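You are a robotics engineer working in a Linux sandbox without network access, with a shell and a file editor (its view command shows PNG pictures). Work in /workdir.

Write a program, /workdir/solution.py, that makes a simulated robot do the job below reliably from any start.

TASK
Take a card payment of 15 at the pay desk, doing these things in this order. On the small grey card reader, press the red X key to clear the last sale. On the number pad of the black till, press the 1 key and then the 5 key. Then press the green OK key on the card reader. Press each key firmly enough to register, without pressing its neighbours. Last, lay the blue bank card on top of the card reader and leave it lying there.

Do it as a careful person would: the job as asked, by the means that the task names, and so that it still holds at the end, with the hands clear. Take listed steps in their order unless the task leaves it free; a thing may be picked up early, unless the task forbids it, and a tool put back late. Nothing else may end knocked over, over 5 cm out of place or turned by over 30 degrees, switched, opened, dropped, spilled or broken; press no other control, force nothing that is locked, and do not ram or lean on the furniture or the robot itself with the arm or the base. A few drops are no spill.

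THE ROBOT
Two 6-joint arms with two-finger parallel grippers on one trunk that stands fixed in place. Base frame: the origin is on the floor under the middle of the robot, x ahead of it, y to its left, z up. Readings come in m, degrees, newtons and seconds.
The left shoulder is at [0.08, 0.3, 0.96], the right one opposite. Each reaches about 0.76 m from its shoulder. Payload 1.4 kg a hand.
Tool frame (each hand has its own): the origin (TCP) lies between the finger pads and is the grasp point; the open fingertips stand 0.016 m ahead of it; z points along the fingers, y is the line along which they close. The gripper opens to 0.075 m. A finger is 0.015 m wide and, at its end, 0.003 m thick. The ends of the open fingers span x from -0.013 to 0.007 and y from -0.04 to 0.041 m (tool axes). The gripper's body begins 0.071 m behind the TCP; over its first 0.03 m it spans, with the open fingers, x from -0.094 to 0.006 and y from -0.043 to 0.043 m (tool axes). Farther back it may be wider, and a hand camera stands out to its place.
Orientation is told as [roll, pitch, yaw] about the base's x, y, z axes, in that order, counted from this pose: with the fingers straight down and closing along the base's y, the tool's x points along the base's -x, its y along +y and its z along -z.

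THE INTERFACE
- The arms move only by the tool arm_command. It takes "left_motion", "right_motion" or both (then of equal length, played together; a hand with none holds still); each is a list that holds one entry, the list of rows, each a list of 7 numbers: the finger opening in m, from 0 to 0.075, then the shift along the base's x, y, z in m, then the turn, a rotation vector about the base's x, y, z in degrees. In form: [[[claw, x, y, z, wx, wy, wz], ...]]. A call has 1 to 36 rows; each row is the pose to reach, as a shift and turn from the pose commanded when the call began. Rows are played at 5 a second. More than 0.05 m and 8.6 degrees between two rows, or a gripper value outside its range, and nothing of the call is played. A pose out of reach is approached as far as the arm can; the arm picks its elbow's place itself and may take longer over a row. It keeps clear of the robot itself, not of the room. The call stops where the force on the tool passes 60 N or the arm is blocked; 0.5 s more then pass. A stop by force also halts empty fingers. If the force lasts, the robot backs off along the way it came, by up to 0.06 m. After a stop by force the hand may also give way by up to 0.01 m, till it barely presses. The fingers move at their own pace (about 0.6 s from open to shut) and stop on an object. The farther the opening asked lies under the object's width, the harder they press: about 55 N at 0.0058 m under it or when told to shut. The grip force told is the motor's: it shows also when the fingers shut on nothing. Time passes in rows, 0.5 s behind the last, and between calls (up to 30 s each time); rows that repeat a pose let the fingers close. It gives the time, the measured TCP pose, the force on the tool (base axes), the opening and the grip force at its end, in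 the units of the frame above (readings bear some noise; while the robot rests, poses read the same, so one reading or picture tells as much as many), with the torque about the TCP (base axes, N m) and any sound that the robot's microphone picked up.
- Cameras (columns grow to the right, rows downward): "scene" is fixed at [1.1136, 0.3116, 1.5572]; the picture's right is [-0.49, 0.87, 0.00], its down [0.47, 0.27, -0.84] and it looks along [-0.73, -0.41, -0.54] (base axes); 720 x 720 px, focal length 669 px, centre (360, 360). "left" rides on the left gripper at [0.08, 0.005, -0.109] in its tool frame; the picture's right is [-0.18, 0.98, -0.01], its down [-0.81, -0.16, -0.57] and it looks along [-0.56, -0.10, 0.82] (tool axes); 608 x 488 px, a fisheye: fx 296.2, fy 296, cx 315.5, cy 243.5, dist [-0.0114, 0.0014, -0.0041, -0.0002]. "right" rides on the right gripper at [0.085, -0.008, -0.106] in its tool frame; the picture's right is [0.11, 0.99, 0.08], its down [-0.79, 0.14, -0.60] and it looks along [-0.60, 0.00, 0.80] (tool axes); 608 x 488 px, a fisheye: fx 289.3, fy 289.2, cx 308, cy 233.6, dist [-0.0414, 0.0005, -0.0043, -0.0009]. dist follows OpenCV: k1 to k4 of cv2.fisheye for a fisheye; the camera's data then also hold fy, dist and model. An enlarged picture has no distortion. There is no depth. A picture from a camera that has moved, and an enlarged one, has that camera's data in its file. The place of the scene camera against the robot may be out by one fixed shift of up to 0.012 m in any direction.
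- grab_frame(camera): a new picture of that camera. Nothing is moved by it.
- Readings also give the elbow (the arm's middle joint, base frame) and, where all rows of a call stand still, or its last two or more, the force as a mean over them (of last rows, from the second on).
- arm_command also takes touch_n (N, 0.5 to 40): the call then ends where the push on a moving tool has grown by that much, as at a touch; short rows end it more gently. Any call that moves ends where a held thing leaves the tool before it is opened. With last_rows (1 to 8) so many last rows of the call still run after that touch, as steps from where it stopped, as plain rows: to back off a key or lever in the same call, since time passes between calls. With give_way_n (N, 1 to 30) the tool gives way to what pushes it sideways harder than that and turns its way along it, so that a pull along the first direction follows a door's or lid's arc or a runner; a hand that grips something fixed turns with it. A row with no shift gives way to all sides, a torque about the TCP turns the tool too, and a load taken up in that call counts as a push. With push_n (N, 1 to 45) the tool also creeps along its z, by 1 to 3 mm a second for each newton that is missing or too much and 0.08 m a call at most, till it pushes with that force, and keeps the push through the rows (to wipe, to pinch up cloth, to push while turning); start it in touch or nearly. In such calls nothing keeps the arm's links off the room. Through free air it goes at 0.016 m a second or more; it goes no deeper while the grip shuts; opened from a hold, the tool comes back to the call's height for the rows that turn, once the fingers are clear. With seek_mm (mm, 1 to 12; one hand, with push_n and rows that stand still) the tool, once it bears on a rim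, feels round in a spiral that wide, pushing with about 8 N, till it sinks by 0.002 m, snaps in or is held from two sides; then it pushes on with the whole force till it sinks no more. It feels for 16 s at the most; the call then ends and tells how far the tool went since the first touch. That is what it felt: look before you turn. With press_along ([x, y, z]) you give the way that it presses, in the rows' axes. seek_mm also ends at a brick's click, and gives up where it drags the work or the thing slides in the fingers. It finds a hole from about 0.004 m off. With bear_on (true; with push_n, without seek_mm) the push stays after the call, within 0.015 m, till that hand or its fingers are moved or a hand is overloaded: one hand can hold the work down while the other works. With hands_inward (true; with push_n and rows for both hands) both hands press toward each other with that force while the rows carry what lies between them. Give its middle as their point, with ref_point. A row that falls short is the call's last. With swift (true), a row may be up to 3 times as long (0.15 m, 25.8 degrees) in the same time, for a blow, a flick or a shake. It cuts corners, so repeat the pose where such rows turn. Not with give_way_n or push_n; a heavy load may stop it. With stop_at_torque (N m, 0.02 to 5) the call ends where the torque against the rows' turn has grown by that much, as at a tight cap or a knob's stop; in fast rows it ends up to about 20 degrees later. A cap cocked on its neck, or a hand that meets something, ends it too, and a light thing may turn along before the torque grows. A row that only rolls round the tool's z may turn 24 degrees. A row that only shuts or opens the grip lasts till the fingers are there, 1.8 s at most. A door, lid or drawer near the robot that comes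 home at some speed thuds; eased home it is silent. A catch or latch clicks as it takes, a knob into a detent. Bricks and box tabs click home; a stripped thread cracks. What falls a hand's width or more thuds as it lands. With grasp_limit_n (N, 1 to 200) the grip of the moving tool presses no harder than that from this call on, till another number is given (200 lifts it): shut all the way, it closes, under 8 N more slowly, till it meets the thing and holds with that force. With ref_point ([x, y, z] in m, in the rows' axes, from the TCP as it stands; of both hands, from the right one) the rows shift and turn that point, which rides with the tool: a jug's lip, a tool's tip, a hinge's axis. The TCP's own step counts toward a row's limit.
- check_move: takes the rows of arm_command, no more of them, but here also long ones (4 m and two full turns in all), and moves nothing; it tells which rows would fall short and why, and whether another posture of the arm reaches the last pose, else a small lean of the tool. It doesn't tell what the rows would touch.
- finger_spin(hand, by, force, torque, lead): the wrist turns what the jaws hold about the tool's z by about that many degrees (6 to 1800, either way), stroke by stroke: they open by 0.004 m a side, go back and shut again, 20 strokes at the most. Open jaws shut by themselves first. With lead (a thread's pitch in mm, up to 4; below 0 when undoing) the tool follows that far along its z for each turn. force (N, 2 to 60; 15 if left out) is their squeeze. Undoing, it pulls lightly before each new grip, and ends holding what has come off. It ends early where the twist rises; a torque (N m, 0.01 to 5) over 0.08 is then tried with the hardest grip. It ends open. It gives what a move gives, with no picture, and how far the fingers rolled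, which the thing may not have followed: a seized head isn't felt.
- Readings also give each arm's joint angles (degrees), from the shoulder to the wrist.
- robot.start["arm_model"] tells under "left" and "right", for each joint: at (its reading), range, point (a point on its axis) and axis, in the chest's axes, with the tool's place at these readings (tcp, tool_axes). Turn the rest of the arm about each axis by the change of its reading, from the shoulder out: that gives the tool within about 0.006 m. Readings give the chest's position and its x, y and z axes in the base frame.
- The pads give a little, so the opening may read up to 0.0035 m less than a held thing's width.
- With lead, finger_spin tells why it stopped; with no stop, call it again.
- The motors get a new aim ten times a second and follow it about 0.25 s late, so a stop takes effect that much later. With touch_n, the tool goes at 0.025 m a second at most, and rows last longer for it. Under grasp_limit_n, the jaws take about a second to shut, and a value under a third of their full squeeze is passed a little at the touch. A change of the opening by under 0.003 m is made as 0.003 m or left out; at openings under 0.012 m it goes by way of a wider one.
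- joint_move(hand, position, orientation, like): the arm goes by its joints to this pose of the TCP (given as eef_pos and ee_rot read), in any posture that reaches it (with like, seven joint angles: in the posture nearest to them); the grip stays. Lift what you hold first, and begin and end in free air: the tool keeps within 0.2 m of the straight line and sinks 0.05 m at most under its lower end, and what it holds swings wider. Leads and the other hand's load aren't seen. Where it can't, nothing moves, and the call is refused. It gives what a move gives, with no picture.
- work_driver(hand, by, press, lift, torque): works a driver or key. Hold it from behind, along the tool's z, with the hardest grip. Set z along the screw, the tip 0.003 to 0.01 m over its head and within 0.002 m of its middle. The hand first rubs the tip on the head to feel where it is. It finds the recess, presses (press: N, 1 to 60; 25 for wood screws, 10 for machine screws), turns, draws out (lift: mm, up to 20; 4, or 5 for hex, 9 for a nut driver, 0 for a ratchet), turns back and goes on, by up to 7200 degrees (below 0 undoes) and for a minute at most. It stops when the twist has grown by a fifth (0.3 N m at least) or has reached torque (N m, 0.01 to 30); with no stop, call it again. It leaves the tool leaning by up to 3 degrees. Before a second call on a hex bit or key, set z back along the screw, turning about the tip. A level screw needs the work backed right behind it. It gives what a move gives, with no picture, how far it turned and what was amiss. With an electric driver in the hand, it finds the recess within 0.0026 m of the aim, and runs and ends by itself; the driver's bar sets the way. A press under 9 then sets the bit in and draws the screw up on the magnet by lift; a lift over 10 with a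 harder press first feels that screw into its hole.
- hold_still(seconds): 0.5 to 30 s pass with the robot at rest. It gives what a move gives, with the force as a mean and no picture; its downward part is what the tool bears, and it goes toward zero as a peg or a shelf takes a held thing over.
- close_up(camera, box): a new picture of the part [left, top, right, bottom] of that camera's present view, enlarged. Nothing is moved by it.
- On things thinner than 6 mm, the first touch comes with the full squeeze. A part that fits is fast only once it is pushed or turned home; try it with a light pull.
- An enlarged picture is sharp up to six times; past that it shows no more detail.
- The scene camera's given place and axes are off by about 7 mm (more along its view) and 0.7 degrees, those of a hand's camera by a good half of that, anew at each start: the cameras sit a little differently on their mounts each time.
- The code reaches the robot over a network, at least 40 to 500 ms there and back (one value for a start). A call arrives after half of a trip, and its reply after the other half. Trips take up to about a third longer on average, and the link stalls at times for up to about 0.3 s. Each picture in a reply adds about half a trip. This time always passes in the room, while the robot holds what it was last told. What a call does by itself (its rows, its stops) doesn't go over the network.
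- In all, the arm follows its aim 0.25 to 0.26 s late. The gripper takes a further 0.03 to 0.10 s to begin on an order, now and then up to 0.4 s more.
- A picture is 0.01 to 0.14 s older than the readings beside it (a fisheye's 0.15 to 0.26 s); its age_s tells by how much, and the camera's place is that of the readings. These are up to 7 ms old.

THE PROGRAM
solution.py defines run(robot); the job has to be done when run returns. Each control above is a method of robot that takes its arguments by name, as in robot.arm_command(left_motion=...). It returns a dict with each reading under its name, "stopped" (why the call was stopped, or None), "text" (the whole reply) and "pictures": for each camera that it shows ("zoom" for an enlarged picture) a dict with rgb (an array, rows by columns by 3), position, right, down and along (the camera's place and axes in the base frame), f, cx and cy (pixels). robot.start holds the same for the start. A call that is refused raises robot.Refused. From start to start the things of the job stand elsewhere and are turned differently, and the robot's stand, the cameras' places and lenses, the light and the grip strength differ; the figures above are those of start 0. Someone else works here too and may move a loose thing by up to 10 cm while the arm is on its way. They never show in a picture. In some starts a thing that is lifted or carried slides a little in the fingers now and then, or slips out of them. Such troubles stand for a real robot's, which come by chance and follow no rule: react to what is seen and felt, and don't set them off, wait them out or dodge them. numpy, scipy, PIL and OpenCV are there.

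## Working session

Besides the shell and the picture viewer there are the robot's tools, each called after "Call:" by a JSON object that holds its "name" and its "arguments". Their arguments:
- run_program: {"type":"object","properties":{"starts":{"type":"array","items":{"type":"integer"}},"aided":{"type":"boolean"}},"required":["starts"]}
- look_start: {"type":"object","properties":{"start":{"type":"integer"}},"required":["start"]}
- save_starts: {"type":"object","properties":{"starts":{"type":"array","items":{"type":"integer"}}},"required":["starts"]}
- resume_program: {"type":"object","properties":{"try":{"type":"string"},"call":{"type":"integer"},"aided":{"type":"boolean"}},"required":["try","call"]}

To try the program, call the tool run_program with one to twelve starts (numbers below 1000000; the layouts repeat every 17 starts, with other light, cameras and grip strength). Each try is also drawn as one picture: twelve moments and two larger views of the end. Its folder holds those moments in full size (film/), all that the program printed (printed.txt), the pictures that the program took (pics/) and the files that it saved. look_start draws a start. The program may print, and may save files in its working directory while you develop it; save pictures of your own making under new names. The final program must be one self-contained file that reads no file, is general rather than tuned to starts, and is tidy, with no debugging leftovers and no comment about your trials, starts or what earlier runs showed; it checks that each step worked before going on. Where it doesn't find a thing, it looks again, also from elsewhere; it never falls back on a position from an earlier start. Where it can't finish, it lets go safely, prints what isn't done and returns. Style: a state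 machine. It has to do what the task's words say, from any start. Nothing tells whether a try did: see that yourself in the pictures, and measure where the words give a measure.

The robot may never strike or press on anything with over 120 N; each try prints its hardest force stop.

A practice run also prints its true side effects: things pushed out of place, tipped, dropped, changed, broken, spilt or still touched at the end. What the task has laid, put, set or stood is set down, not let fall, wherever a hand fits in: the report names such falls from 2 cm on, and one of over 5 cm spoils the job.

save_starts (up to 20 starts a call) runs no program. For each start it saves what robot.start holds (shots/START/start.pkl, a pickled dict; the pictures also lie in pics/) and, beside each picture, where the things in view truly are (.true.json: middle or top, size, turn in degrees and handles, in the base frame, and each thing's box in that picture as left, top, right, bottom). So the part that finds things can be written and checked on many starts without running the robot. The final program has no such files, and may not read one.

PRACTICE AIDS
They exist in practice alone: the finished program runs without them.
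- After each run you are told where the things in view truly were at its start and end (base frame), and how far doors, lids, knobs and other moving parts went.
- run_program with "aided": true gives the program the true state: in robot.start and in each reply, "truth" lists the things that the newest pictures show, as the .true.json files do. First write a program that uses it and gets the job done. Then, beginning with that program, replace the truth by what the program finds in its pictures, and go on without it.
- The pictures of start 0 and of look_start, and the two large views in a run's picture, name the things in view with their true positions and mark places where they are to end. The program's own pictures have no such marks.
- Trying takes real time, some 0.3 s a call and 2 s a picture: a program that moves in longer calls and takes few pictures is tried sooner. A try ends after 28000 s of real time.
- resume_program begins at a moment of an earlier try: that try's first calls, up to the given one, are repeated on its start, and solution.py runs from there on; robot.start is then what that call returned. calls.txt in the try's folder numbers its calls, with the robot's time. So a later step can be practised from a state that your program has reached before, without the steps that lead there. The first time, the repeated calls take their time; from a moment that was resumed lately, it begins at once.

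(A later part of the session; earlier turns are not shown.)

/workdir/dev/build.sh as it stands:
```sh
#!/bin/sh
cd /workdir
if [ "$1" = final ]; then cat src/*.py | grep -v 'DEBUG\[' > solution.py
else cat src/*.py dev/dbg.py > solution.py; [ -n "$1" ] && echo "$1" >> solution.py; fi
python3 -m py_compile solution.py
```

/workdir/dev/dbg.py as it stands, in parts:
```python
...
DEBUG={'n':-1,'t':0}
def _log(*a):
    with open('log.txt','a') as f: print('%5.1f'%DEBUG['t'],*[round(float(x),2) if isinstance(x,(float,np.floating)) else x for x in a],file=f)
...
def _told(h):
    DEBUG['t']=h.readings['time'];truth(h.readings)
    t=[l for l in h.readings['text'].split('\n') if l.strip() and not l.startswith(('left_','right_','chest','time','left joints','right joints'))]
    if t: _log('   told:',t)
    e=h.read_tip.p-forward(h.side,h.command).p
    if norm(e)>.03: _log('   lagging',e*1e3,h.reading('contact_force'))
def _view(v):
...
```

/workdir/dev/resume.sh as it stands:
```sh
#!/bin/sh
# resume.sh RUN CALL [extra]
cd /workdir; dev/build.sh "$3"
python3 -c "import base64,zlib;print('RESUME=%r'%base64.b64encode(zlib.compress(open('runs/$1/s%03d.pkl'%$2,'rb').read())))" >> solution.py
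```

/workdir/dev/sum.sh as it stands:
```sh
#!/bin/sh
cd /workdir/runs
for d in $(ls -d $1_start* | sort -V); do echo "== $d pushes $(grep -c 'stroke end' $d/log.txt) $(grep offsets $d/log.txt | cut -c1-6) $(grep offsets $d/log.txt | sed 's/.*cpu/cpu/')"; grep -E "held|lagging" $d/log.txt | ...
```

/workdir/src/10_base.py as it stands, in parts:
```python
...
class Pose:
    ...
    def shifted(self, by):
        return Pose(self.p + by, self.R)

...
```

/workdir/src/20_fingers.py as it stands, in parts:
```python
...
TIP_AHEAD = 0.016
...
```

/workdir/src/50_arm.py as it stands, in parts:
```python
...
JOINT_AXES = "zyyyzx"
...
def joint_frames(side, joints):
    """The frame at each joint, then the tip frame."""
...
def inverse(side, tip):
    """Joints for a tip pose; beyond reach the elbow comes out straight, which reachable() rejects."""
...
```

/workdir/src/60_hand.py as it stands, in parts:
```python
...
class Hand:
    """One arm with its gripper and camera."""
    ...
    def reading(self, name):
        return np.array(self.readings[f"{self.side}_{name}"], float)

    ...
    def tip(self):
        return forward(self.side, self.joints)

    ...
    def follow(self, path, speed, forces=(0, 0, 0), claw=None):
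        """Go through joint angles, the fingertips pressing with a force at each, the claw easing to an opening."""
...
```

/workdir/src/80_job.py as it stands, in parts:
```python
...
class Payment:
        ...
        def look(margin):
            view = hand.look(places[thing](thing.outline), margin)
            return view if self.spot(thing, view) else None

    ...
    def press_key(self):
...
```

Call:
{"name": "run_program", "arguments": {"starts": [107,108,109,110,111,112,113,114,116,117,118,119], "aided": true}}

```text
start 107: the program ran to its end; ended at 259 s after 115 calls; force stops 0; side effects: none; picture: runs/026_start107/film.png
truly, at the start (base frame, m): card reader cancel key middle [0.581, 0.142, 0.917], slid to -0.0 (shut 0.0, open 0.002); till one key middle [0.675, -0.311, 1.053], slid to -0.0 (shut 0.0, open 0.002); till five key middle [0.7, -0.333, 1.061], slid to -0.0 (shut 0.0, open 0.002); card reader enter key middle [0.554, 0.123, 0.917], slid to -0.0 (shut 0.0, open 0.002); bank card middle [0.532, 0.21, 0.893], turned -163.0 degrees; card reader middle [0.61, 0.073, 0.919], turned -145.0 degrees; salad token middle [0.347, 0.385, 0.895], turned -60.0 degrees; salad token middle [0.363, 0.56, 0.895], turned 42.0 degrees; salad token middle [0.353, 0.323, 0.895], turned -40.0 degrees; salad token middle [0.463, 0.497, 0.895], turned -159.0 degrees; salad token middle [0.431, 0.326, 0.895], turned -146.0 degrees; index card middle [0.535, 0.531, 0.893], turned -112.0 degrees; grow kit middle [0.514, -0.198, 0.612], turned -50.0 degrees; grow kit middle [0.554, -0.352, 0.612], turned -88.0 degrees; till cash drawer middle [0.703, -0.334, 0.929], slid to 0.0 (shut 0.0, open 0.3); till cash key middle [0.665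, -0.457, 1.046], slid to -0.0 (shut 0.0, open 0.002)
truly, at the end (base frame, m): card reader cancel key middle [0.582, 0.141, 0.917], slid to -0.0 (shut 0.0, open 0.002); till one key middle [0.675, -0.311, 1.053], slid to -0.0 (shut 0.0, open 0.002); till five key middle [0.7, -0.333, 1.061], slid to -0.0 (shut 0.0, open 0.002); card reader enter key middle [0.555, 0.122, 0.917], slid to -0.0 (shut 0.0, open 0.002); bank card middle [0.61, 0.083, 0.929], turned -144.0 degrees; card reader middle [0.611, 0.071, 0.919], turned -145.0 degrees; salad token middle [0.347, 0.385, 0.895], turned -60.0 degrees; salad token middle [0.353, 0.323, 0.895], turned -40.0 degrees; salad token middle [0.363, 0.56, 0.895], turned 42.0 degrees; salad token middle [0.431, 0.326, 0.895], turned -146.0 degrees; salad token middle [0.463, 0.497, 0.895], turned -159.0 degrees; index card middle [0.535, 0.531, 0.893], turned -112.0 degrees; till cash key middle [0.665, -0.457, 1.046], slid to -0.0 (shut 0.0, open 0.002)
truly, parts that move: card reader cancel key slides from 0 (shut) to 2 (open) mm: -0 at the start, -0 to 2 on the way, -0 at the end; till one key slides from 0 (shut) to 2 (open) mm: -0 at the start, -0 to 2 on the way, -0 at the end; till five key slides from 0 (shut) to 2 (open) mm: -0 at the start, -0 to 2 on the way, -0 at the end; card reader enter key slides from 0 (shut) to 2 (open) mm: -0 at the start, -0 to 2 on the way, -0 at the end; till cash drawer slides from 0 (shut) to 300 (open) mm: 0 at the start, 0 to 0 on the way, 0 at the end; till cash key slides from 0 (shut) to 2 (open) mm: -0 at the start, -0 to -0 on the way, -0 at the end; bags drawer slides from 0 (shut) to 334 (open) mm: 0 at the start, 0 to 0 on the way, 0 at the end; card reader five key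 slides from 0 (shut) to 2 (open) mm: -0 at the start, -0 to -0 on the way, -0 at the end
The payment is taken and the card lies on the card reader.

start 108: the program ran to its end; ended at 246 s after 121 calls; force stops 0; side effects: none; picture: runs/026_start108/film.png
truly, at the start (base frame, m): card reader cancel key middle [0.494, 0.194, 0.92], slid to -0.0 (shut 0.0, open 0.002); till one key middle [0.658, -0.212, 1.056], slid to -0.0 (shut 0.0, open 0.002); till five key middle [0.683, -0.234, 1.064], slid to -0.0 (shut 0.0, open 0.002); card reader enter key middle [0.461, 0.199, 0.92], slid to -0.0 (shut 0.0, open 0.002); bank card middle [0.332, 0.304, 0.896], turned -164.0 degrees; card reader middle [0.466, 0.124, 0.922], turned 171.0 degrees; salad token middle [0.322, 0.401, 0.898], turned 120.0 degrees; salad token middle [0.327, 0.544, 0.898], turned 162.0 degrees; salad token middle [0.414, 0.511, 0.898], turned -67.0 degrees; salad token middle [0.31, 0.659, 0.898], turned -76.0 degrees; salad token middle [0.445, 0.412, 0.898], turned 164.0 degrees; grow kit middle [0.49, -0.382, 0.619], turned -76.0 degrees; grow kit middle [0.45, -0.082, 0.619], turned -82.0 degrees; index card middle [0.489, 0.702, 0.897], turned -89.0 degrees; grow kit middle [0.581, -0.253, 0.619], turned -37.0 degrees; till cash key middle [0.65, -0.358, 1.049], slid to -0.0 (shut 0.0, open 0.002)
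truly, at the end (base frame, m): card reader cancel key middle [0.494, 0.194, 0.92], slid to -0.0 (shut 0.0, open 0.002); till one key middle [0.658, -0.212, 1.056], slid to -0.0 (shut 0.0, open 0.002); till five key middle [0.683, -0.234, 1.064], slid to -0.0 (shut 0.0, open 0.002); card reader enter key middle [0.461, 0.199, 0.92], slid to -0.0 (shut 0.0, open 0.002); bank card middle [0.477, 0.133, 0.932], turned 167.0 degrees; card reader middle [0.466, 0.124, 0.922], turned 171.0 degrees; salad token middle [0.322, 0.401, 0.898], turned 120.0 degrees; salad token middle [0.327, 0.544, 0.898], turned 162.0 degrees; salad token middle [0.414, 0.511, 0.898], turned -67.0 degrees; salad token middle [0.445, 0.412, 0.898], turned 164.0 degrees; salad token middle [0.31, 0.659, 0.898], turned -76.0 degrees; card reader five key middle [0.472, 0.164, 0.926], slid to -0.0 (shut 0.0, open 0.002); index card middle [0.489, 0.702, 0.897], turned -89.0 degrees; till cash key middle [0.65, -0.358, 1.049], slid to -0.0 (shut 0.0, open 0.002); ink pad middle [0.657, 0.519, 0.903], turned -134.0 degrees
truly, parts that move: card reader cancel key slides from 0 (shut) to 2 (open) mm: -0 at the start, -0 to 2 on the way, -0 at the end; till one key slides from 0 (shut) to 2 (open) mm: -0 at the start, -0 to 2 on the way, -0 at the end; till five key slides from 0 (shut) to 2 (open) mm: -0 at the start, -0 to 2 on the way, -0 at the end; card reader enter key slides from 0 (shut) to 2 (open) mm: -0 at the start, -0 to 2 on the way, -0 at the end; till cash key slides from 0 (shut) to 2 (open) mm: -0 at the start, -0 to -0 on the way, -0 at the end; card reader five key slides from 0 (shut) to 2 (open) mm: -0 at the start, -0 to -0 on the way, -0 at the end; till cash drawer slides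 from 0 (shut) to 300 (open) mm: 0 at the start, 0 to 0 on the way, 0 at the end; till void key slides from 0 (shut) to 2 (open) mm: -0 at the start, -0 to -0 on the way, -0 at the end
The payment is taken and the card lies on the card reader.

start 109: the program ran to its end; ended at 171 s after 91 calls; force stops 0; side effects: none; picture: runs/026_start109/film.png
truly, at the start (base frame, m): card reader cancel key middle [0.629, 0.269, 0.923], slid to -0.0 (shut 0.0, open 0.002); till one key middle [0.636, -0.299, 1.06], slid to -0.0 (shut 0.0, open 0.002); till five key middle [0.657, -0.325, 1.067], slid to -0.0 (shut 0.0, open 0.002); card reader enter key middle [0.605, 0.291, 0.923], slid to -0.0 (shut 0.0, open 0.002); bank card middle [0.437, 0.247, 0.899], turned -177.0 degrees; card reader middle [0.568, 0.225, 0.925], turned 138.0 degrees; salad token middle [0.423, 0.386, 0.901], turned -6.0 degrees; salad token middle [0.414, 0.471, 0.901], turned -70.0 degrees; salad token middle [0.509, 0.385, 0.901], turned -154.0 degrees; card reader five key middle [0.595, 0.256, 0.93], slid to -0.0 (shut 0.0, open 0.002); salad token middle [0.545, 0.506, 0.901], turned -107.0 degrees; till cash key middle [0.605, -0.442, 1.053], slid to -0.0 (shut 0.0, open 0.002); salad token middle [0.507, 0.607, 0.901], turned -97.0 degrees; till void key middle [0.673, -0.446, 1.074], slid to -0.0 (shut 0.0, open 0.002)
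truly, at the end (base frame, m): card reader cancel key middle [0.63, 0.268, 0.923], slid to -0.0 (shut 0.0, open 0.002); till one key middle [0.636, -0.299, 1.06], slid to -0.0 (shut 0.0, open 0.002); till five key middle [0.657, -0.325, 1.067], slid to -0.0 (shut 0.0, open 0.002); card reader enter key middle [0.606, 0.291, 0.923], slid to -0.0 (shut 0.0, open 0.002); bank card middle [0.572, 0.233, 0.936], turned 146.0 degrees; card reader middle [0.569, 0.225, 0.925], turned 138.0 degrees; salad token middle [0.414, 0.471, 0.901], turned -70.0 degrees; salad token middle [0.423, 0.386, 0.901], turned -6.0 degrees; salad token middle [0.509, 0.385, 0.901], turned -154.0 degrees; salad token middle [0.545, 0.506, 0.901], turned -107.0 degrees; till cash key middle [0.605, -0.442, 1.053], slid to -0.0 (shut 0.0, open 0.002); salad token middle [0.507, 0.607, 0.901], turned -97.0 degrees; card reader five key middle [0.596, 0.255, 0.93], slid to -0.0 (shut 0.0, open 0.002); till void key middle [0.673, -0.446, 1.074], slid to -0.0 (shut 0.0, open 0.002); index card middle [0.612, 0.628, 0.9], turned -83.0 degrees; till cash drawer middle [0.659, -0.326, 0.935], slid to 0.0 (shut 0.0, open 0.3)
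truly, parts that move: card reader cancel key slides from 0 (shut) to 2 (open) mm: -0 at the start, -0 to 2 on the way, -0 at the end; till one key slides from 0 (shut) to 2 (open) mm: -0 at the start, -0 to 2 on the way, -0 at the end; till five key slides from 0 (shut) to 2 (open) mm: -0 at the start, -0 to 2 on the way, -0 at the end; card reader enter key slides from 0 (shut) to 2 (open) mm: -0 at the start, -0 to 2 on the way, -0 at the end; card reader five key slides from 0 (shut) to 2 (open) mm: -0 at the start, -0 to -0 on the way, -0 at the end; till cash key slides from 0 (shut) to 2 (open) mm: -0 at the start, -0 to -0 on the way, -0 at the end; till void key slides from 0 (shut) to 2 (open) mm: -0 at the start, -0 to -0 on the way, -0 at the end; till cash drawer slides from 0 (shut) to 300 (open) mm: 0 at the start, 0 to 0 on the way, 0 at the end
The payment is taken and the card lies on the card reader.

start 110: the program ran to its end; ended at 216 s after 117 calls; force stops 0; side effects: none; picture: runs/026_start110/film.png
truly, at the start (base frame, m): card reader cancel key middle [0.573, 0.037, 0.915], slid to -0.0 (shut 0.0, open 0.002); till one key middle [0.664, -0.258, 1.051], slid to -0.0 (shut 0.0, open 0.002); till five key middle [0.687, -0.281, 1.059], slid to -0.0 (shut 0.0, open 0.002); card reader enter key middle [0.606, 0.039, 0.915], slid to -0.0 (shut 0.0, open 0.002); bank card middle [0.458, 0.302, 0.891], turned 158.0 degrees; card reader middle [0.586, 0.111, 0.917], turned 3.0 degrees; salad token middle [0.39, 0.347, 0.893], turned 40.0 degrees; salad token middle [0.39, 0.418, 0.893], turned -118.0 degrees; salad token middle [0.456, 0.427, 0.893], turned -79.0 degrees; salad token middle [0.424, 0.546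, 0.893], turned -55.0 degrees; grow kit middle [0.502, -0.248, 0.613], turned -55.0 degrees; card reader five key middle [0.588, 0.07, 0.921], slid to -0.0 (shut 0.0, open 0.002); grow kit middle [0.467, 0.087, 0.613], turned -85.0 degrees; grow kit middle [0.499, -0.434, 0.613], turned -67.0 degrees; salad token middle [0.501, 0.564, 0.893], turned -19.0 degrees; till cash drawer middle [0.69, -0.282, 0.927], slid to 0.0 (shut 0.0, open 0.3)
truly, at the end (base frame, m): card reader cancel key middle [0.566, 0.04, 0.915], slid to -0.0 (shut 0.0, open 0.002); till one key middle [0.664, -0.258, 1.051], slid to -0.0 (shut 0.0, open 0.002); till five key middle [0.687, -0.281, 1.059], slid to -0.0 (shut 0.0, open 0.002); card reader enter key middle [0.599, 0.04, 0.915], slid to -0.0 (shut 0.0, open 0.002); bank card middle [0.578, 0.109, 0.926], turned 177.0 degrees; card reader middle [0.582, 0.113, 0.917], turned 1.0 degrees; salad token middle [0.39, 0.418, 0.893], turned -118.0 degrees; salad token middle [0.39, 0.347, 0.893], turned 40.0 degrees; salad token middle [0.456, 0.427, 0.893], turned -79.0 degrees; salad token middle [0.424, 0.546, 0.893], turned -55.0 degrees; salad token middle [0.501, 0.564, 0.893], turned -19.0 degrees; till cash key middle [0.645, -0.402, 1.044], slid to -0.0 (shut 0.0, open 0.002); index card middle [0.573, 0.57, 0.891], turned -58.0 degrees
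truly, parts that move: card reader cancel key slides from 0 (shut) to 2 (open) mm: -0 at the start, -0 to 2 on the way, -0 at the end; till one key slides from 0 (shut) to 2 (open) mm: -0 at the start, -0 to 2 on the way, -0 at the end; till five key slides from 0 (shut) to 2 (open) mm: -0 at the start, -0 to 2 on the way, -0 at the end; card reader enter key slides from 0 (shut) to 2 (open) mm: -0 at the start, -0 to 1.2 on the way, -0 at the end; card reader five key slides from 0 (shut) to 2 (open) mm: -0 at the start, -0 to -0 on the way, -0 at the end; till cash drawer slides from 0 (shut) to 300 (open) mm: 0 at the start, 0 to 0 on the way, 0 at the end; till cash key slides from 0 (shut) to 2 (open) mm: -0 at the start, -0 to -0 on the way, -0 at the end; till void key slides from 0 (shut) to 2 (open) mm: -0 at the start, -0 to -0 on the way, -0 at the end
Trouble while pressing OK on the card reader: the card reader did not show clearly where it was expected
The payment is taken and the card lies on the card reader.

start 111: the program ran to its end; ended at 194 s after 97 calls; force stops 0; side effects: none; picture: runs/026_start111/film.png
truly, at the start (base frame, m): card reader cancel key middle [0.581, 0.11, 0.922], slid to -0.0 (shut 0.0, open 0.002); till one key middle [0.647, -0.261, 1.059], slid to -0.0 (shut 0.0, open 0.002); till five key middle [0.667, -0.287, 1.066], slid to -0.0 (shut 0.0, open 0.002); card reader enter key middle [0.549, 0.102, 0.922], slid to -0.0 (shut 0.0, open 0.002); bank card middle [0.497, 0.232, 0.898], turned -16.0 degrees; card reader middle [0.582, 0.034, 0.924], turned -167.0 degrees; salad token middle [0.479, 0.426, 0.9], turned -75.0 degrees; salad token middle [0.563, 0.447, 0.9], turned -146.0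 degrees; salad token middle [0.565, 0.507, 0.9], turned -1.0 degrees; card reader five key middle [0.573, 0.074, 0.928], slid to -0.0 (shut 0.0, open 0.002); salad token middle [0.523, 0.573, 0.9], turned 166.0 degrees; till cash key middle [0.607, -0.401, 1.051], slid to -0.0 (shut 0.0, open 0.002); index card middle [0.666, 0.444, 0.899], turned -129.0 degrees; salad token middle [0.563, 0.625, 0.9], turned 88.0 degrees; till void key middle [0.675, -0.409, 1.073], slid to -0.0 (shut 0.0, open 0.002)
truly, at the end (base frame, m): card reader cancel key middle [0.586, 0.105, 0.922], slid to -0.0 (shut 0.0, open 0.002); till one key middle [0.647, -0.261, 1.059], slid to -0.0 (shut 0.0, open 0.002); till five key middle [0.667, -0.287, 1.066], slid to -0.0 (shut 0.0, open 0.002); card reader enter key middle [0.554, 0.098, 0.922], slid to -0.0 (shut 0.0, open 0.002); bank card middle [0.59, 0.04, 0.935], turned 10.0 degrees; card reader middle [0.586, 0.03, 0.924], turned -168.0 degrees; salad token middle [0.479, 0.426, 0.9], turned -75.0 degrees; till cash key middle [0.607, -0.401, 1.051], slid to -0.0 (shut 0.0, open 0.002); salad token middle [0.563, 0.447, 0.9], turned -146.0 degrees; salad token middle [0.523, 0.573, 0.9], turned 166.0 degrees; salad token middle [0.565, 0.507, 0.9], turned -1.0 degrees; salad token middle [0.563, 0.625, 0.9], turned 88.0 degrees; till void key middle [0.675, -0.409, 1.073], slid to -0.0 (shut 0.0, open 0.002)
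truly, parts that move: card reader cancel key slides from 0 (shut) to 2 (open) mm: -0 at the start, -0 to 2 on the way, -0 at the end; till one key slides from 0 (shut) to 2 (open) mm: -0 at the start, -0 to 2 on the way, -0 at the end; till five key slides from 0 (shut) to 2 (open) mm: -0 at the start, -0 to 2 on the way, -0 at the end; card reader enter key slides from 0 (shut) to 2 (open) mm: -0 at the start, -0 to 2 on the way, -0 at the end; card reader five key slides from 0 (shut) to 2 (open) mm: -0 at the start, -0 to -0 on the way, -0 at the end; till cash key slides from 0 (shut) to 2 (open) mm: -0 at the start, -0 to -0 on the way, -0 at the end; till void key slides from 0 (shut) to 2 (open) mm: -0 at the start, -0 to -0 on the way, -0 at the end; till cash drawer slides from 0 (shut) to 300 (open) mm: 0 at the start, 0 to 0 on the way, 0 at the end
The payment is taken and the card lies on the card reader.

start 112: the program ran to its end; ended at 198 s after 109 calls; force stops 0; side effects: none; picture: runs/026_start112/film.png
truly, at the start (base frame, m): card reader cancel key middle [0.427, -0.095, 0.926], slid to -0.0 (shut 0.0, open 0.002); till one key middle [0.678, -0.281, 1.063], slid to -0.0 (shut 0.0, open 0.002); till five key middle [0.703, -0.303, 1.07], slid to -0.0 (shut 0.0, open 0.002); card reader enter key middle [0.446, -0.122, 0.926], slid to -0.0 (shut 0.0, open 0.002); bank card middle [0.411, 0.172, 0.902], turned -65.0 degrees; card reader middle [0.497, -0.066, 0.928], turned -55.0 degrees; salad token middle [0.308, 0.536, 0.904], turned 148.0 degrees; salad token middle [0.352, 0.436, 0.904], turned -53.0 degrees; salad token middle [0.396, 0.525, 0.904], turned 175.0 degrees; salad token middle [0.41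, 0.417, 0.904], turned 157.0 degrees; salad token middle [0.374, 0.316, 0.904], turned 124.0 degrees; card reader five key middle [0.463, -0.089, 0.932], slid to -0.0 (shut 0.0, open 0.002); index card middle [0.476, 0.451, 0.903], turned -83.0 degrees; grow kit middle [0.502, -0.149, 0.624], turned -88.0 degrees; grow kit middle [0.575, -0.315, 0.624], turned -78.0 degrees; bags drawer middle [0.417, 0.534, 0.706], slid to 0.0617 (shut 0.0, open 0.334)
truly, at the end (base frame, m): card reader cancel key middle [0.428, -0.095, 0.926], slid to -0.0 (shut 0.0, open 0.002); till one key middle [0.678, -0.281, 1.063], slid to -0.0 (shut 0.0, open 0.002); till five key middle [0.703, -0.303, 1.07], slid to -0.0 (shut 0.0, open 0.002); card reader enter key middle [0.447, -0.122, 0.926], slid to -0.0 (shut 0.0, open 0.002); bank card middle [0.495, -0.076, 0.937], turned -58.0 degrees; card reader middle [0.498, -0.066, 0.928], turned -55.0 degrees; salad token middle [0.352, 0.436, 0.904], turned -53.0 degrees; salad token middle [0.308, 0.536, 0.904], turned 148.0 degrees; salad token middle [0.374, 0.316, 0.904], turned 124.0 degrees; salad token middle [0.41, 0.417, 0.904], turned 157.0 degrees; salad token middle [0.396, 0.525, 0.904], turned 175.0 degrees; index card middle [0.476, 0.451, 0.903], turned -83.0 degrees; card reader five key middle [0.464, -0.09, 0.932], slid to -0.0 (shut 0.0, open 0.002); till cash key middle [0.672, -0.427, 1.055], slid to -0.0 (shut 0.0, open 0.002); bags drawer middle [0.417, 0.534, 0.706], slid to 0.0617 (shut 0.0, open 0.334)
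truly, parts that move: card reader cancel key slides from 0 (shut) to 2 (open) mm: -0 at the start, -0 to 2 on the way, -0 at the end; till one key slides from 0 (shut) to 2 (open) mm: -0 at the start, -0 to 2 on the way, -0 at the end; till five key slides from 0 (shut) to 2 (open) mm: -0 at the start, -0 to 2 on the way, -0 at the end; card reader enter key slides from 0 (shut) to 2 (open) mm: -0 at the start, -0 to 2 on the way, -0 at the end; card reader five key slides from 0 (shut) to 2 (open) mm: -0 at the start, -0 to -0 on the way, -0 at the end; bags drawer slides from 0 (shut) to 334 (open) mm: 61.7 at the start, 61.7 to 61.7 on the way, 61.7 at the end; till cash key slides from 0 (shut) to 2 (open) mm: -0 at the start, -0 to -0 on the way, -0 at the end; till cash drawer slides from 0 (shut) to 300 (open) mm: 0 at the start, 0 to 0 on the way, 0 at the end
The payment is taken and the card lies on the card reader.

start 113: the program ran to its end; ended at 218 s after 118 calls; force stops 0; side effects: none; picture: runs/026_start113/film.png
truly, at the start (base frame, m): card reader cancel key middle [0.594, 0.215, 0.934], slid to -0.0 (shut 0.0, open 0.002); till one key middle [0.678, -0.095, 1.07], slid to -0.0 (shut 0.0, open 0.002); till five key middle [0.704, -0.117, 1.078], slid to -0.0 (shut 0.0, open 0.002); card reader enter key middle [0.616, 0.239, 0.934], slid to -0.0 (shut 0.0, open 0.002); bank card middle [0.43, 0.422, 0.91], turned 125.0 degrees; card reader middle [0.549, 0.275, 0.936], turned 49.0 degrees; salad token middle [0.375, 0.516, 0.912], turned 173.0 degrees; salad token middle [0.358, 0.628, 0.912], turned 16.0 degrees; salad token middle [0.433, 0.629, 0.912], turned -141.0 degrees; salad token middle [0.353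, 0.712, 0.912], turned -121.0 degrees; salad token middle [0.43, 0.705, 0.912], turned -161.0 degrees; grow kit middle [0.544, -0.311, 0.634], turned -57.0 degrees; grow kit middle [0.569, -0.124, 0.634], turned -91.0 degrees; card reader five key middle [0.58, 0.248, 0.94], slid to -0.0 (shut 0.0, open 0.002); till cash key middle [0.671, -0.241, 1.063], slid to -0.0 (shut 0.0, open 0.002); till cash drawer middle [0.706, -0.118, 0.946], slid to 0.0 (shut 0.0, open 0.3)
truly, at the end (base frame, m): card reader cancel key middle [0.597, 0.216, 0.934], slid to -0.0 (shut 0.0, open 0.002); till one key middle [0.678, -0.095, 1.07], slid to -0.0 (shut 0.0, open 0.002); till five key middle [0.704, -0.117, 1.078], slid to -0.0 (shut 0.0, open 0.002); card reader enter key middle [0.618, 0.241, 0.934], slid to -0.0 (shut 0.0, open 0.002); bank card middle [0.568, 0.264, 0.945], turned -155.0 degrees; card reader middle [0.551, 0.276, 0.936], turned 50.0 degrees; salad token middle [0.375, 0.516, 0.912], turned 173.0 degrees; salad token middle [0.358, 0.628, 0.912], turned 16.0 degrees; salad token middle [0.433, 0.629, 0.912], turned -141.0 degrees; salad token middle [0.353, 0.712, 0.912], turned -121.0 degrees; salad token middle [0.43, 0.705, 0.912], turned -161.0 degrees; card reader five key middle [0.583, 0.249, 0.94], slid to -0.0 (shut 0.0, open 0.002)
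truly, parts that move: card reader cancel key slides from 0 (shut) to 2 (open) mm: -0 at the start, -0 to 2 on the way, -0 at the end; till one key slides from 0 (shut) to 2 (open) mm: -0 at the start, -0 to 2 on the way, -0 at the end; till five key slides from 0 (shut) to 2 (open) mm: -0 at the start, -0 to 2 on the way, -0 at the end; card reader enter key slides from 0 (shut) to 2 (open) mm: -0 at the start, -0 to 2 on the way, -0 at the end; card reader five key slides from 0 (shut) to 2 (open) mm: -0 at the start, -0 to -0 on the way, -0 at the end; till cash key slides from 0 (shut) to 2 (open) mm: -0 at the start, -0 to -0 on the way, -0 at the end; till cash drawer slides from 0 (shut) to 300 (open) mm: 0 at the start, 0 to 0 on the way, 0 at the end; till void key slides from 0 (shut) to 2 (open) mm: -0 at the start, -0 to -0 on the way, -0 at the end
The payment is taken and the card lies on the card reader.

start 114: the program ran to its end; ended at 190 s after 101 calls; force stops 0; side effects: none; picture: runs/026_start114/film.png
truly, at the start (base frame, m): card reader cancel key middle [0.664, 0.195, 0.917], slid to -0.0 (shut 0.0, open 0.002); till one key middle [0.672, -0.206, 1.053], slid to -0.0 (shut 0.0, open 0.002); till five key middle [0.694, -0.23, 1.061], slid to -0.0 (shut 0.0, open 0.002); card reader enter key middle [0.631, 0.199, 0.917], slid to -0.0 (shut 0.0, open 0.002); bank card middle [0.479, 0.206, 0.893], turned -139.0 degrees; card reader middle [0.638, 0.124, 0.919], turned 172.0 degrees; salad token middle [0.506, 0.421, 0.895], turned 170.0 degrees; salad token middle [0.441, 0.533, 0.895], turned 104.0 degrees; salad token middle [0.431, 0.601, 0.895], turned 155.0 degrees; card reader five key middle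 [0.643, 0.165, 0.923], slid to -0.0 (shut 0.0, open 0.002); grow kit middle [0.56, -0.373, 0.608], turned -127.0 degrees; till cash key middle [0.648, -0.35, 1.046], slid to -0.0 (shut 0.0, open 0.002); grow kit middle [0.508, 0.117, 0.608], turned -69.0 degrees; grow kit middle [0.564, -0.216, 0.608], turned -78.0 degrees; till cash drawer middle [0.697, -0.231, 0.929], slid to 0.0 (shut 0.0, open 0.3); grow kit middle [0.511, -0.067, 0.608], turned -60.0 degrees
truly, at the end (base frame, m): card reader cancel key middle [0.664, 0.195, 0.917], slid to -0.0 (shut 0.0, open 0.002); till one key middle [0.672, -0.206, 1.053], slid to -0.0 (shut 0.0, open 0.002); till five key middle [0.694, -0.23, 1.061], slid to -0.0 (shut 0.0, open 0.002); card reader enter key middle [0.632, 0.199, 0.917], slid to -0.0 (shut 0.0, open 0.002); bank card middle [0.644, 0.134, 0.929], turned 170.0 degrees; card reader middle [0.638, 0.124, 0.919], turned 172.0 degrees; salad token middle [0.444, 0.395, 0.895], turned 23.0 degrees; salad token middle [0.441, 0.533, 0.895], turned 104.0 degrees; salad token middle [0.506, 0.421, 0.895], turned 170.0 degrees; salad token middle [0.431, 0.601, 0.895], turned 155.0 degrees; till cash key middle [0.648, -0.35, 1.046], slid to -0.0 (shut 0.0, open 0.002); salad token middle [0.535, 0.671, 0.895], turned -119.0 degrees
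truly, parts that move: card reader cancel key slides from 0 (shut) to 2 (open) mm: -0 at the start, -0 to 2 on the way, -0 at the end; till one key slides from 0 (shut) to 2 (open) mm: -0 at the start, -0 to 2 on the way, -0 at the end; till five key slides from 0 (shut) to 2 (open) mm: -0 at the start, -0 to 2 on the way, -0 at the end; card reader enter key slides from 0 (shut) to 2 (open) mm: -0 at the start, -0 to 2 on the way, -0 at the end; card reader five key slides from 0 (shut) to 2 (open) mm: -0 at the start, -0 to -0 on the way, -0 at the end; till cash key slides from 0 (shut) to 2 (open) mm: -0 at the start, -0 to -0 on the way, -0 at the end; till cash drawer slides from 0 (shut) to 300 (open) mm: 0 at the start, 0 to 0 on the way, 0 at the end; till void key slides from 0 (shut) to 2 (open) mm: -0 at the start, -0 to -0 on the way, -0 at the end
The payment is taken and the card lies on the card reader.

start 116: the program ran to its end; ended at 209 s after 115 calls; force stops 0; side effects: none; picture: runs/026_start116/film.png
truly, at the start (base frame, m): card reader cancel key middle [0.571, 0.039, 0.929], slid to -0.0 (shut 0.0, open 0.002); till one key middle [0.658, -0.279, 1.065], slid to -0.0 (shut 0.0, open 0.002); till five key middle [0.678, -0.305, 1.072], slid to -0.0 (shut 0.0, open 0.002); card reader enter key middle [0.602, 0.026, 0.929], slid to -0.0 (shut 0.0, open 0.002); bank card middle [0.555, 0.282, 0.905], turned -10.0 degrees; card reader middle [0.613, 0.101, 0.931], turned -22.0 degrees; salad token middle [0.496, 0.334, 0.907], turned -84.0 degrees; salad token middle [0.459, 0.448, 0.907], turned -84.0 degrees; salad token middle [0.526, 0.514, 0.907], turned -107.0 degrees; till cash key middle [0.622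, -0.421, 1.058], slid to -0.0 (shut 0.0, open 0.002); card reader five key middle [0.598, 0.063, 0.935], slid to -0.0 (shut 0.0, open 0.002); salad token middle [0.592, 0.59, 0.907], turned -147.0 degrees; index card middle [0.654, 0.537, 0.905], turned -124.0 degrees
truly, at the end (base frame, m): card reader cancel key middle [0.575, 0.037, 0.929], slid to -0.0 (shut 0.0, open 0.002); till one key middle [0.658, -0.279, 1.065], slid to -0.0 (shut 0.0, open 0.002); till five key middle [0.678, -0.305, 1.072], slid to -0.0 (shut 0.0, open 0.002); card reader enter key middle [0.606, 0.026, 0.929], slid to -0.0 (shut 0.0, open 0.002); bank card middle [0.597, 0.099, 0.939], turned -20.0 degrees; card reader middle [0.616, 0.101, 0.931], turned -20.0 degrees; salad token middle [0.459, 0.448, 0.907], turned -84.0 degrees; salad token middle [0.496, 0.334, 0.907], turned -84.0 degrees; salad token middle [0.526, 0.514, 0.907], turned -107.0 degrees; salad token middle [0.55, 0.411, 0.907], turned -131.0 degrees; till cash key middle [0.622, -0.421, 1.058], slid to -0.0 (shut 0.0, open 0.002); salad token middle [0.592, 0.59, 0.907], turned -147.0 degrees; till void key middle [0.69, -0.427, 1.08], slid to -0.0 (shut 0.0, open 0.002)
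truly, parts that move: card reader cancel key slides from 0 (shut) to 2 (open) mm: -0 at the start, -0 to 2 on the way, -0 at the end; till one key slides from 0 (shut) to 2 (open) mm: -0 at the start, -0 to 2 on the way, -0 at the end; till five key slides from 0 (shut) to 2 (open) mm: -0 at the start, -0 to 2 on the way, -0 at the end; card reader enter key slides from 0 (shut) to 2 (open) mm: -0 at the start, -0 to 2 on the way, -0 at the end; till cash key slides from 0 (shut) to 2 (open) mm: -0 at the start, -0 to -0 on the way, -0 at the end; card reader five key slides from 0 (shut) to 2 (open) mm: -0 at the start, -0 to -0 on the way, -0 at the end; till void key slides from 0 (shut) to 2 (open) mm: -0 at the start, -0 to -0 on the way, -0 at the end; till cash drawer slides from 0 (shut) to 300 (open) mm: 0 at the start, 0 to 0 on the way, 0 at the end
The payment is taken and the card lies on the card reader.

start 117: the program ran to its end; ended at 213 s after 100 calls; force stops 0; side effects: none; picture: runs/026_start117/film.png
truly, at the start (base frame, m): card reader cancel key middle [0.681, 0.144, 0.916], slid to -0.0 (shut 0.0, open 0.002); till one key middle [0.635, -0.188, 1.053], slid to -0.0 (shut 0.0, open 0.002); till five key middle [0.657, -0.214, 1.06], slid to -0.0 (shut 0.0, open 0.002); card reader enter key middle [0.653, 0.128, 0.916], slid to -0.0 (shut 0.0, open 0.002); bank card middle [0.411, 0.258, 0.892], turned 166.0 degrees; card reader middle [0.703, 0.072, 0.918], turned -150.0 degrees; salad token middle [0.446, 0.422, 0.894], turned -17.0 degrees; salad token middle [0.465, 0.495, 0.894], turned 132.0 degrees; salad token middle [0.42, 0.601, 0.894], turned 7.0 degrees; till cash key middle [0.603, -0.331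, 1.045], slid to -0.0 (shut 0.0, open 0.002); salad token middle [0.475, 0.638, 0.894], turned 74.0 degrees; salad token middle [0.55, 0.615, 0.894], turned -141.0 degrees; card reader five key middle [0.683, 0.108, 0.922], slid to -0.0 (shut 0.0, open 0.002)
truly, at the end (base frame, m): card reader cancel key middle [0.692, 0.14, 0.916], slid to -0.0 (shut 0.0, open 0.002); till one key middle [0.635, -0.188, 1.053], slid to -0.0 (shut 0.0, open 0.002); till five key middle [0.657, -0.214, 1.06], slid to -0.0 (shut 0.0, open 0.002); card reader enter key middle [0.663, 0.124, 0.916], slid to -0.0 (shut 0.0, open 0.002); bank card middle [0.71, 0.091, 0.927], turned 180.0 degrees; card reader middle [0.711, 0.067, 0.918], turned -152.0 degrees; salad token middle [0.446, 0.422, 0.894], turned -17.0 degrees; salad token middle [0.465, 0.495, 0.894], turned 132.0 degrees; salad token middle [0.42, 0.601, 0.894], turned 7.0 degrees; till cash key middle [0.603, -0.331, 1.045], slid to -0.0 (shut 0.0, open 0.002); salad token middle [0.475, 0.638, 0.894], turned 74.0 degrees; salad token middle [0.55, 0.615, 0.894], turned -141.0 degrees; till void key middle [0.672, -0.335, 1.067], slid to -0.0 (shut 0.0, open 0.002); index card middle [0.623, 0.6, 0.893], turned -68.0 degrees
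truly, parts that move: card reader cancel key slides from 0 (shut) to 2 (open) mm: -0 at the start, -0 to 2 on the way, -0 at the end; till one key slides from 0 (shut) to 2 (open) mm: -0 at the start, -0 to 2 on the way, -0 at the end; till five key slides from 0 (shut) to 2 (open) mm: -0 at the start, -0 to 2 on the way, -0 at the end; card reader enter key slides from 0 (shut) to 2 (open) mm: -0 at the start, -0 to 2 on the way, -0 at the end; till cash key slides from 0 (shut) to 2 (open) mm: -0 at the start, -0 to -0 on the way, -0 at the end; card reader five key slides from 0 (shut) to 2 (open) mm: -0 at the start, -0 to -0 on the way, -0 at the end; till void key slides from 0 (shut) to 2 (open) mm: -0 at the start, -0 to -0 on the way, -0 at the end; till cash drawer slides from 0 (shut) to 300 (open) mm: 0 at the start, 0 to 0 on the way, 0 at the end
The payment is taken and the card lies on the card reader.

start 118: the program ran to its end; ended at 178 s after 92 calls; force stops 0; side effects: none; picture: runs/026_start118/film.png
truly, at the start (base frame, m): card reader cancel key middle [0.502, 0.336, 0.93], slid to -0.0 (shut 0.0, open 0.002); till one key middle [0.647, -0.002, 1.067], slid to -0.0 (shut 0.0, open 0.002); till five key middle [0.671, -0.025, 1.074], slid to -0.0 (shut 0.0, open 0.002); card reader enter key middle [0.481, 0.31, 0.93], slid to -0.0 (shut 0.0, open 0.002); bank card middle [0.347, 0.547, 0.906], turned -117.0 degrees; card reader middle [0.549, 0.277, 0.932], turned -129.0 degrees; salad token middle [0.405, 0.655, 0.908], turned -154.0 degrees; salad token middle [0.457, 0.609, 0.908], turned 40.0 degrees; grow kit middle [0.482, -0.212, 0.626], turned -93.0 degrees; card reader five key middle [0.517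, 0.303, 0.936], slid to -0.0 (shut 0.0, open 0.002); salad token middle [0.437, 0.727, 0.908], turned -54.0 degrees; salad token middle [0.334, 0.794, 0.908], turned -127.0 degrees; till cash key middle [0.633, -0.148, 1.059], slid to -0.0 (shut 0.0, open 0.002); grow kit middle [0.549, -0.029, 0.626], turned -47.0 degrees; salad token middle [0.439, 0.809, 0.908], turned 172.0 degrees; grow kit middle [0.622, -0.156, 0.626], turned -120.0 degrees
truly, at the end (base frame, m): card reader cancel key middle [0.502, 0.336, 0.93], slid to -0.0 (shut 0.0, open 0.002); till one key middle [0.647, -0.002, 1.067], slid to -0.0 (shut 0.0, open 0.002); till five key middle [0.671, -0.025, 1.074], slid to -0.0 (shut 0.0, open 0.002); card reader enter key middle [0.481, 0.31, 0.93], slid to -0.0 (shut 0.0, open 0.002); bank card middle [0.536, 0.296, 0.941], turned -158.0 degrees; card reader middle [0.549, 0.277, 0.932], turned -129.0 degrees; card reader five key middle [0.517, 0.303, 0.936], slid to -0.0 (shut 0.0, open 0.002); salad token middle [0.457, 0.609, 0.908], turned 40.0 degrees; salad token middle [0.405, 0.655, 0.908], turned -154.0 degrees; salad token middle [0.437, 0.727, 0.908], turned -54.0 degrees; salad token middle [0.334, 0.794, 0.908], turned -127.0 degrees
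truly, parts that move: card reader cancel key slides from 0 (shut) to 2 (open) mm: -0 at the start, -0 to 2 on the way, -0 at the end; till one key slides from 0 (shut) to 2 (open) mm: -0 at the start, -0 to 2 on the way, -0 at the end; till five key slides from 0 (shut) to 2 (open) mm: -0 at the start, -0 to 2 on the way, -0 at the end; card reader enter key slides from 0 (shut) to 2 (open) mm: -0 at the start, -0 to 2 on the way, -0 at the end; card reader five key slides from 0 (shut) to 2 (open) mm: -0 at the start, -0 to -0 on the way, -0 at the end; till cash key slides from 0 (shut) to 2 (open) mm: -0 at the start, -0 to -0 on the way, -0 at the end; till void key slides from 0 (shut) to 2 (open) mm: -0 at the start, -0 to -0 on the way, -0 at the end; till cash drawer slides from 0 (shut) to 300 (open) mm: 0 at the start, 0 to 0 on the way, 0 at the end
The payment is taken and the card lies on the card reader.

start 119: the program ran to its end; ended at 238 s after 129 calls; force stops 0; side effects: none; picture: runs/026_start119/film.png
truly, at the start (base frame, m): card reader cancel key middle [0.557, -0.003, 0.924], slid to -0.0 (shut 0.0, open 0.002); till one key middle [0.65, -0.27, 1.061], slid to -0.0 (shut 0.0, open 0.002); till five key middle [0.672, -0.295, 1.068], slid to -0.0 (shut 0.0, open 0.002); card reader enter key middle [0.563, 0.029, 0.924], slid to -0.0 (shut 0.0, open 0.002); bank card middle [0.565, 0.144, 0.9], turned -175.0 degrees; card reader middle [0.488, 0.027, 0.926], turned 79.0 degrees; salad token middle [0.461, 0.325, 0.902], turned -66.0 degrees; salad token middle [0.532, 0.382, 0.902], turned -169.0 degrees; salad token middle [0.506, 0.444, 0.902], turned -104.0 degrees; salad token middle [0.506, 0.517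, 0.902], turned -148.0 degrees; card reader five key middle [0.528, 0.019, 0.93], slid to -0.0 (shut 0.0, open 0.002); salad token middle [0.428, 0.629, 0.902], turned -131.0 degrees; till cash key middle [0.623, -0.414, 1.053], slid to -0.0 (shut 0.0, open 0.002); index card middle [0.603, 0.526, 0.901], turned -46.0 degrees
truly, at the end (base frame, m): card reader cancel key middle [0.557, -0.003, 0.924], slid to -0.0 (shut 0.0, open 0.002); till one key middle [0.65, -0.27, 1.061], slid to -0.0 (shut 0.0, open 0.002); till five key middle [0.672, -0.295, 1.068], slid to -0.0 (shut 0.0, open 0.002); card reader enter key middle [0.563, 0.03, 0.924], slid to -0.0 (shut 0.0, open 0.002); bank card middle [0.513, 0.028, 0.935], turned 124.0 degrees; card reader middle [0.488, 0.028, 0.926], turned 79.0 degrees; salad token middle [0.461, 0.325, 0.902], turned -66.0 degrees; salad token middle [0.506, 0.444, 0.902], turned -104.0 degrees; salad token middle [0.506, 0.517, 0.902], turned -148.0 degrees; salad token middle [0.532, 0.382, 0.902], turned -169.0 degrees; salad token middle [0.428, 0.629, 0.902], turned -131.0 degrees; till cash key middle [0.623, -0.414, 1.053], slid to -0.0 (shut 0.0, open 0.002); index card middle [0.603, 0.526, 0.901], turned -46.0 degrees; till void key middle [0.691, -0.416, 1.075], slid to -0.0 (shut 0.0, open 0.002)
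truly, parts that move: card reader cancel key slides from 0 (shut) to 2 (open) mm: -0 at the start, -0 to 2 on the way, -0 at the end; till one key slides from 0 (shut) to 2 (open) mm: -0 at the start, -0 to 2 on the way, -0 at the end; till five key slides from 0 (shut) to 2 (open) mm: -0 at the start, -0 to 2 on the way, -0 at the end; card reader enter key slides from 0 (shut) to 2 (open) mm: -0 at the start, -0 to 2 on the way, -0 at the end; card reader five key slides from 0 (shut) to 2 (open) mm: -0 at the start, -0 to -0 on the way, -0 at the end; till cash key slides from 0 (shut) to 2 (open) mm: -0 at the start, -0 to -0 on the way, -0 at the end; till void key slides from 0 (shut) to 2 (open) mm: -0 at the start, -0 to -0 on the way, -0 at the end; till cash drawer slides from 0 (shut) to 300 (open) mm: 0 at the start, 0 to 0 on the way, 0 at the end
The payment is taken and the card lies on the card reader.
```

```bash
cd /workdir && dev/sum.sh 026 | grep -E "==|on reader|deck" | cut -c1-70 | paste - - - ; sed -n '/== CLEAR_SALE/,/== ENTER_ONE/p;/== CONFIRM/,/== FIND_CARD/p' runs/026_start110/log.txt | cut -c1-150; grep -h pressed runs/026_start*/log.txt | cut -c1-80 | paste - - - - | sed 's/pressed//g; s/  */ /g'
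```

```text
== 026_start107 pushes 5 259.2  cpu 13.01	   on reader [ -6.1 -10.4  36.5] 1 tilt 6 reader [611.  71.]	252.3 on deck 0.93 0.36 [-6. -8.  0.] 0.0
== 026_start108 pushes 4 245.4  cpu 13.3	   on reader [ -9.5 -10.6  36.5] -4 tilt 6 reader [466. 124.]	238.9 on deck 0.93 0.35 [-12. -10.   0.] -5.0
== 026_start109 pushes 2 171.1  cpu 13.07	   on reader [ 3.1 -8.  37.5] 8 tilt 6 reader [569. 225.]	165.1 on deck 0.93 0.31 [ 4. -8.  0.] 5.0
== 026_start110 pushes 5 215.5  cpu 13.58	   on reader [-4.1 -3.9 35.5] -4 tilt 11 reader [582. 113.]	209.7 on deck 0.94 0.34 [-6. -2.  0.] 0.0
== 026_start111 pushes 3 194.1  cpu 12.38	   on reader [-6.  -8.9 37.5] -2 tilt 6 reader [586.  30.]	186.9 on deck 0.92 0.29 [-8. -6.  0.] 0.0
== 026_start112 pushes 3 197.8  cpu 12.88	   on reader [ 6.5 -8.2 35.5] -3 tilt 11 reader [498. -66.]	191.8 on deck 0.95 0.37 [ 8. -6.  0.] -5.0
== 026_start113 pushes 4 218.1  cpu 16.22	   on reader [  1.7 -20.7  35.5] -25 tilt 6 reader [551. 276.]	212.8 on deck 0.88 0.42 [  0. -24.   0.] -20.0
== 026_start114 pushes 3 190.4  cpu 10.68	   on reader [ -4.5 -10.7  36.5] -2 tilt 6 reader [638. 124.]	184.3 on deck 0.91 0.35 [-6. -8.  0.] 0.0
== 026_start116 pushes 4 208.5  cpu 12.46	   on reader [-17.2  -8.4  34.5] 0 tilt 11 reader [616. 101.]	202.8 on deck 0.96 0.36 [-22.  -8.   0.] 0.0
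== 026_start117 pushes 3 212.8  cpu 13.1	   on reader [-10.4 -21.7  35.5] -28 tilt 7 reader [711.  67.]	206.2 on deck 0.87 0.25 [-14. -22.   0.] -25.0
== 026_start118 pushes 2 177.7  cpu 11.96	   on reader [ -6.6 -22.1  35.5] -29 tilt 7 reader [549. 277.]	172.3 on deck 0.91 0.42 [ -6. -20.   0.] -30.0
== 026_start119 pushes 6 237.7  cpu 15.92	   on reader [  4.8 -24.5  35.5] 45 tilt 7 reader [488.  28.]	231.5 on deck 0.87 0.33 [  4. -24.   0.] 45.0
 13.9 == CLEAR_SALE call 10
 13.9 plan 3.8 [-33.4  40.4  68.9  35.9   3.2  85.5]
 20.6   measure card reader v2 [592.1 110.9 898. ] 2 0.67
 25.4 aim [577.6  33.4 925.1] [-0.9 -1.3 16.8]
 25.4   measure card reader v3 [591.9 112.8 897.3] 2 0.68
 27.1 aim [577.6  35.2 924.5] [-0.6 -0.   5.9]
 29.5    told: ['heard: click']
 29.5    lagging [ 18.2 -15.3  48. ] [-1.3 -1.2  7.3]
 29.5   pressed 1 [ 0.7  0.5 -5.5] [-1.3 -1.2  7.3]
 31.5 == ENTER_ONE call 19
 66.2 == CONFIRM call 37
 71.2 plan 4.5 [-27.4  44.3  62.6  38.7  -7.4 100.6]
 76.7   measure card reader v8 None None 0.67
 76.7 !! Trouble while pressing OK on the card reader: the card reader did not show clearly where it was expected
 76.7 == CONFIRM call 40
 76.7 plan 6.4 [-30.8  45.3  63.4  31.4   3.4  71. ]
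 79.6   measure card reader v9 [591.9 111.7 897.6] 1 0.66
 83.7 aim [610.6  33.9 925.5] [-1.  -1.9 18.9]
 83.7   measure card reader v10 [593.5 113.1 898.7] 2 0.67
 85.4 aim [612.4  35.4 926.6] [ 0.5 -0.5  9.2]
 87.8    told: ['heard: click']
 87.8    lagging [ 23.2 -16.5  50.7] [ 3.6 -2.5  5.7]
 87.8   pressed 2 [ 6.4 -0.4 -5.9] [ 3.6 -2.5  5.7]
 90.2 == FIND_CARD call 49
 33.6 1 [ 0.4 -0.1 -5.4] [-5. 2.4 6.7]	 61.0 1 [-0. -0.7 -7.3] [-6.7 -0.7 5.6]	 75.4 2 [ 1.1 -0.6 -6.2] [-4.9 -0.4 7.5]	 98.1 2 [-0.4 -1.1 -3.9] [-0.4 0.7 9.4]
 37.2 1 [-0.8 -1.5 -3.2] [-4.9 1.8 7.3]	 61.8 1 [ 0.8 0. -5.4] [-4.6 -0.1 9.2]	 76.9 2 [ 1.1 -0.3 -5.1] [-7.7 -0.2 8.2]	101.7 2 [-0.5 -0.7 -3.1] [1.2 2.1 9. ]
 26.8 1 [ 0.3 0.2 -7.1] [2.1 2.3 9.6]	 47.0 1 [-0.1 0.1 -6.4] [-5.3 0.5 7.9]	 57.5 2 [ 0.6 1.2 -5.2] [-3.7 0.3 10.2]	 77.8 2 [-1.1 0.4 -6.6] [-5.1 2.4 6.3]
 29.5 1 [ 0.7 0.5 -5.5] [-1.3 -1.2 7.3]	 51.3 1 [ 2.1 1.5 -6.4] [-4.2 -1. 8. ]	 63.8 2 [ 7.2 1.2 -4.2] [0.3 0.6 9.1]	 87.8 2 [ 6.4 -0.4 -5.9] [ 3.6 -2.5 5.7]
 30.9 1 [ 1.1 -1.5 -5.3] [0. 2.1 7.8]	 52.6 1 [ 0.7 0.5 -5.5] [-2.4 0.1 9.7]	 63.9 2 [-0.4 0.4 -6.4] [-7.6 -0.3 7.1]	 86.4 2 [ 2. -2.1 -4.6] [-4.9 3.1 5.8]
 36.1 1 [ 0.6 0.7 -5. ] [ 1.1 -3.8 11.5]	 57.6 1 [ 0.7 1.1 -4.9] [-4.7 -0.2 8. ]	 70.5 2 [ 0.3 1.3 -5.8] [-5.3 1.1 9.7]	 93.1 2 [-0. -1. -5.4] [-3.4 0. 8.5]
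 39.4 1 [ 2.5 1.2 -6.1] [ 1.8 -0.9 8.5]	 57.6 1 [ 4.4 -0.3 -3.3] [-3.1 0. 7.7]	 70.0 2 [ 3.8 1.5 -3.8] [-2.3 0.4 7.4]	 90.5 2 [ 3. 0.1 -7. ] [ 2.2 -0.5 8.5]
 32.6 1 [ 0.8 -0.7 -5.9] [-0.6 3.5 9.6]	 54.2 1 [ 0.7 0.6 -4.4] [-6.1 -0.4 8.4]	 65.4 2 [ 1.9 0.8 -4. ] [-1.2 -0.5 9.1]	 87.0 2 [-0.3 -1.2 -6. ] [2.4 1.8 9.9]
 25.4 1 [ 0.4 0.2 -6.4] [ 2.3 -3.9 10.8]	 45.0 1 [-0.3 0.2 -5.7] [-0.6 1.1 10.3]	 57.7 2 [ 0.3 1.5 -7.3] [-9.7 0.4 7.4]	 77.8 2 [ 1.8 0.1 -6.5] [ 1.2 -1.7 9.7]
 27.3 1 [ 3.5 -3.3 -5.2] [0.4 1.4 8.4]	 55.1 1 [-0. -0.5 -6.8] [-9.3 -1.8 4.9]	 68.4 2 [ 1.2 0.6 -5.7] [-3.2 1.1 9.3]	 89.0 2 [ 4.9 -2.9 -5.7] [3.4 0.5 8.3]
 31.3 1 [ 0.5 -0.1 -2.8] [1.4 1.9 9.5]	 52.5 1 [ 0.1 0.7 -6.5] [-9.9 -3.6 6.2]	 63.0 2 [ 0.5 1.2 -5.6] [-6.7 -1.8 7.2]	 83.0 2 [-0.2 -0.3 -3.7] [-0.8 2.1 7.9]
 28.5 1 [ 0.5 -0.8 -6.6] [ 1.4 -1.5 10. ]	 48.4 1 [ 0.2 -0.7 -5. ] [-2.3 0.5 9.9]	 58.9 2 [ 0.7 0.2 -4.6] [-3.5 -0.2 11.5]	 82.0 2 [-0.3 -0.1 -6.2] [ 2.9 -0.7 10.1]
```

```bash
cd /workdir && cat > dev/e2.py <<'E'
def _push(self, contact, normal, force):
    def at(*heights): return [inverse(self.side, contact.shifted(h*normal)) for h in heights]
    def tell(t):
        dq=self.command+self.offsets-self.joints
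        *fr,tip=joint_frames(self.side,self.joints-self.offsets);tcp=tip([0,0,-TIP_AHEAD])
        F,T=self.reading('contact_force'),self.reading('torque')
        tau=np.array([f.R[:,'xyz'.index(a)]@(np.cross(tcp-f.p,F)+T) for f,a in zip(fr,JOINT_AXES)])
        self.look(self.tip.p,0.02)
        _log(t,'v%d'%DEBUG['n'],self.clicks,'off',(self.tip.p-contact.p)*1e3,'F',F,'dq*10',dq*10,'tau*10',-tau*10,'moved',(self.joints-at(0)[0])*10)
    _log('joints',self.joints,'lag',self.lag.ravel()*10,'z',contact.R[:,2]*10,'n',normal*10)
    self.follow(at(.002),.06);tell('a')
    self.follow(at(-.002),.06);tell('b')
    for f in (2,4,6,8):
        self.follow(at(-.003),.06,np.outer([-f],normal));tell(f)
    self.follow(at(-.002),.08);tell('c')
    self.follow(at(.012),.08);tell('d')
    return True
Hand.push=_push
MAIN=lambda j:j.press_key()
E
dev/resume.sh 026_start110 40 "$(cat dev/e2.py)"
```

```text
(no output)
```

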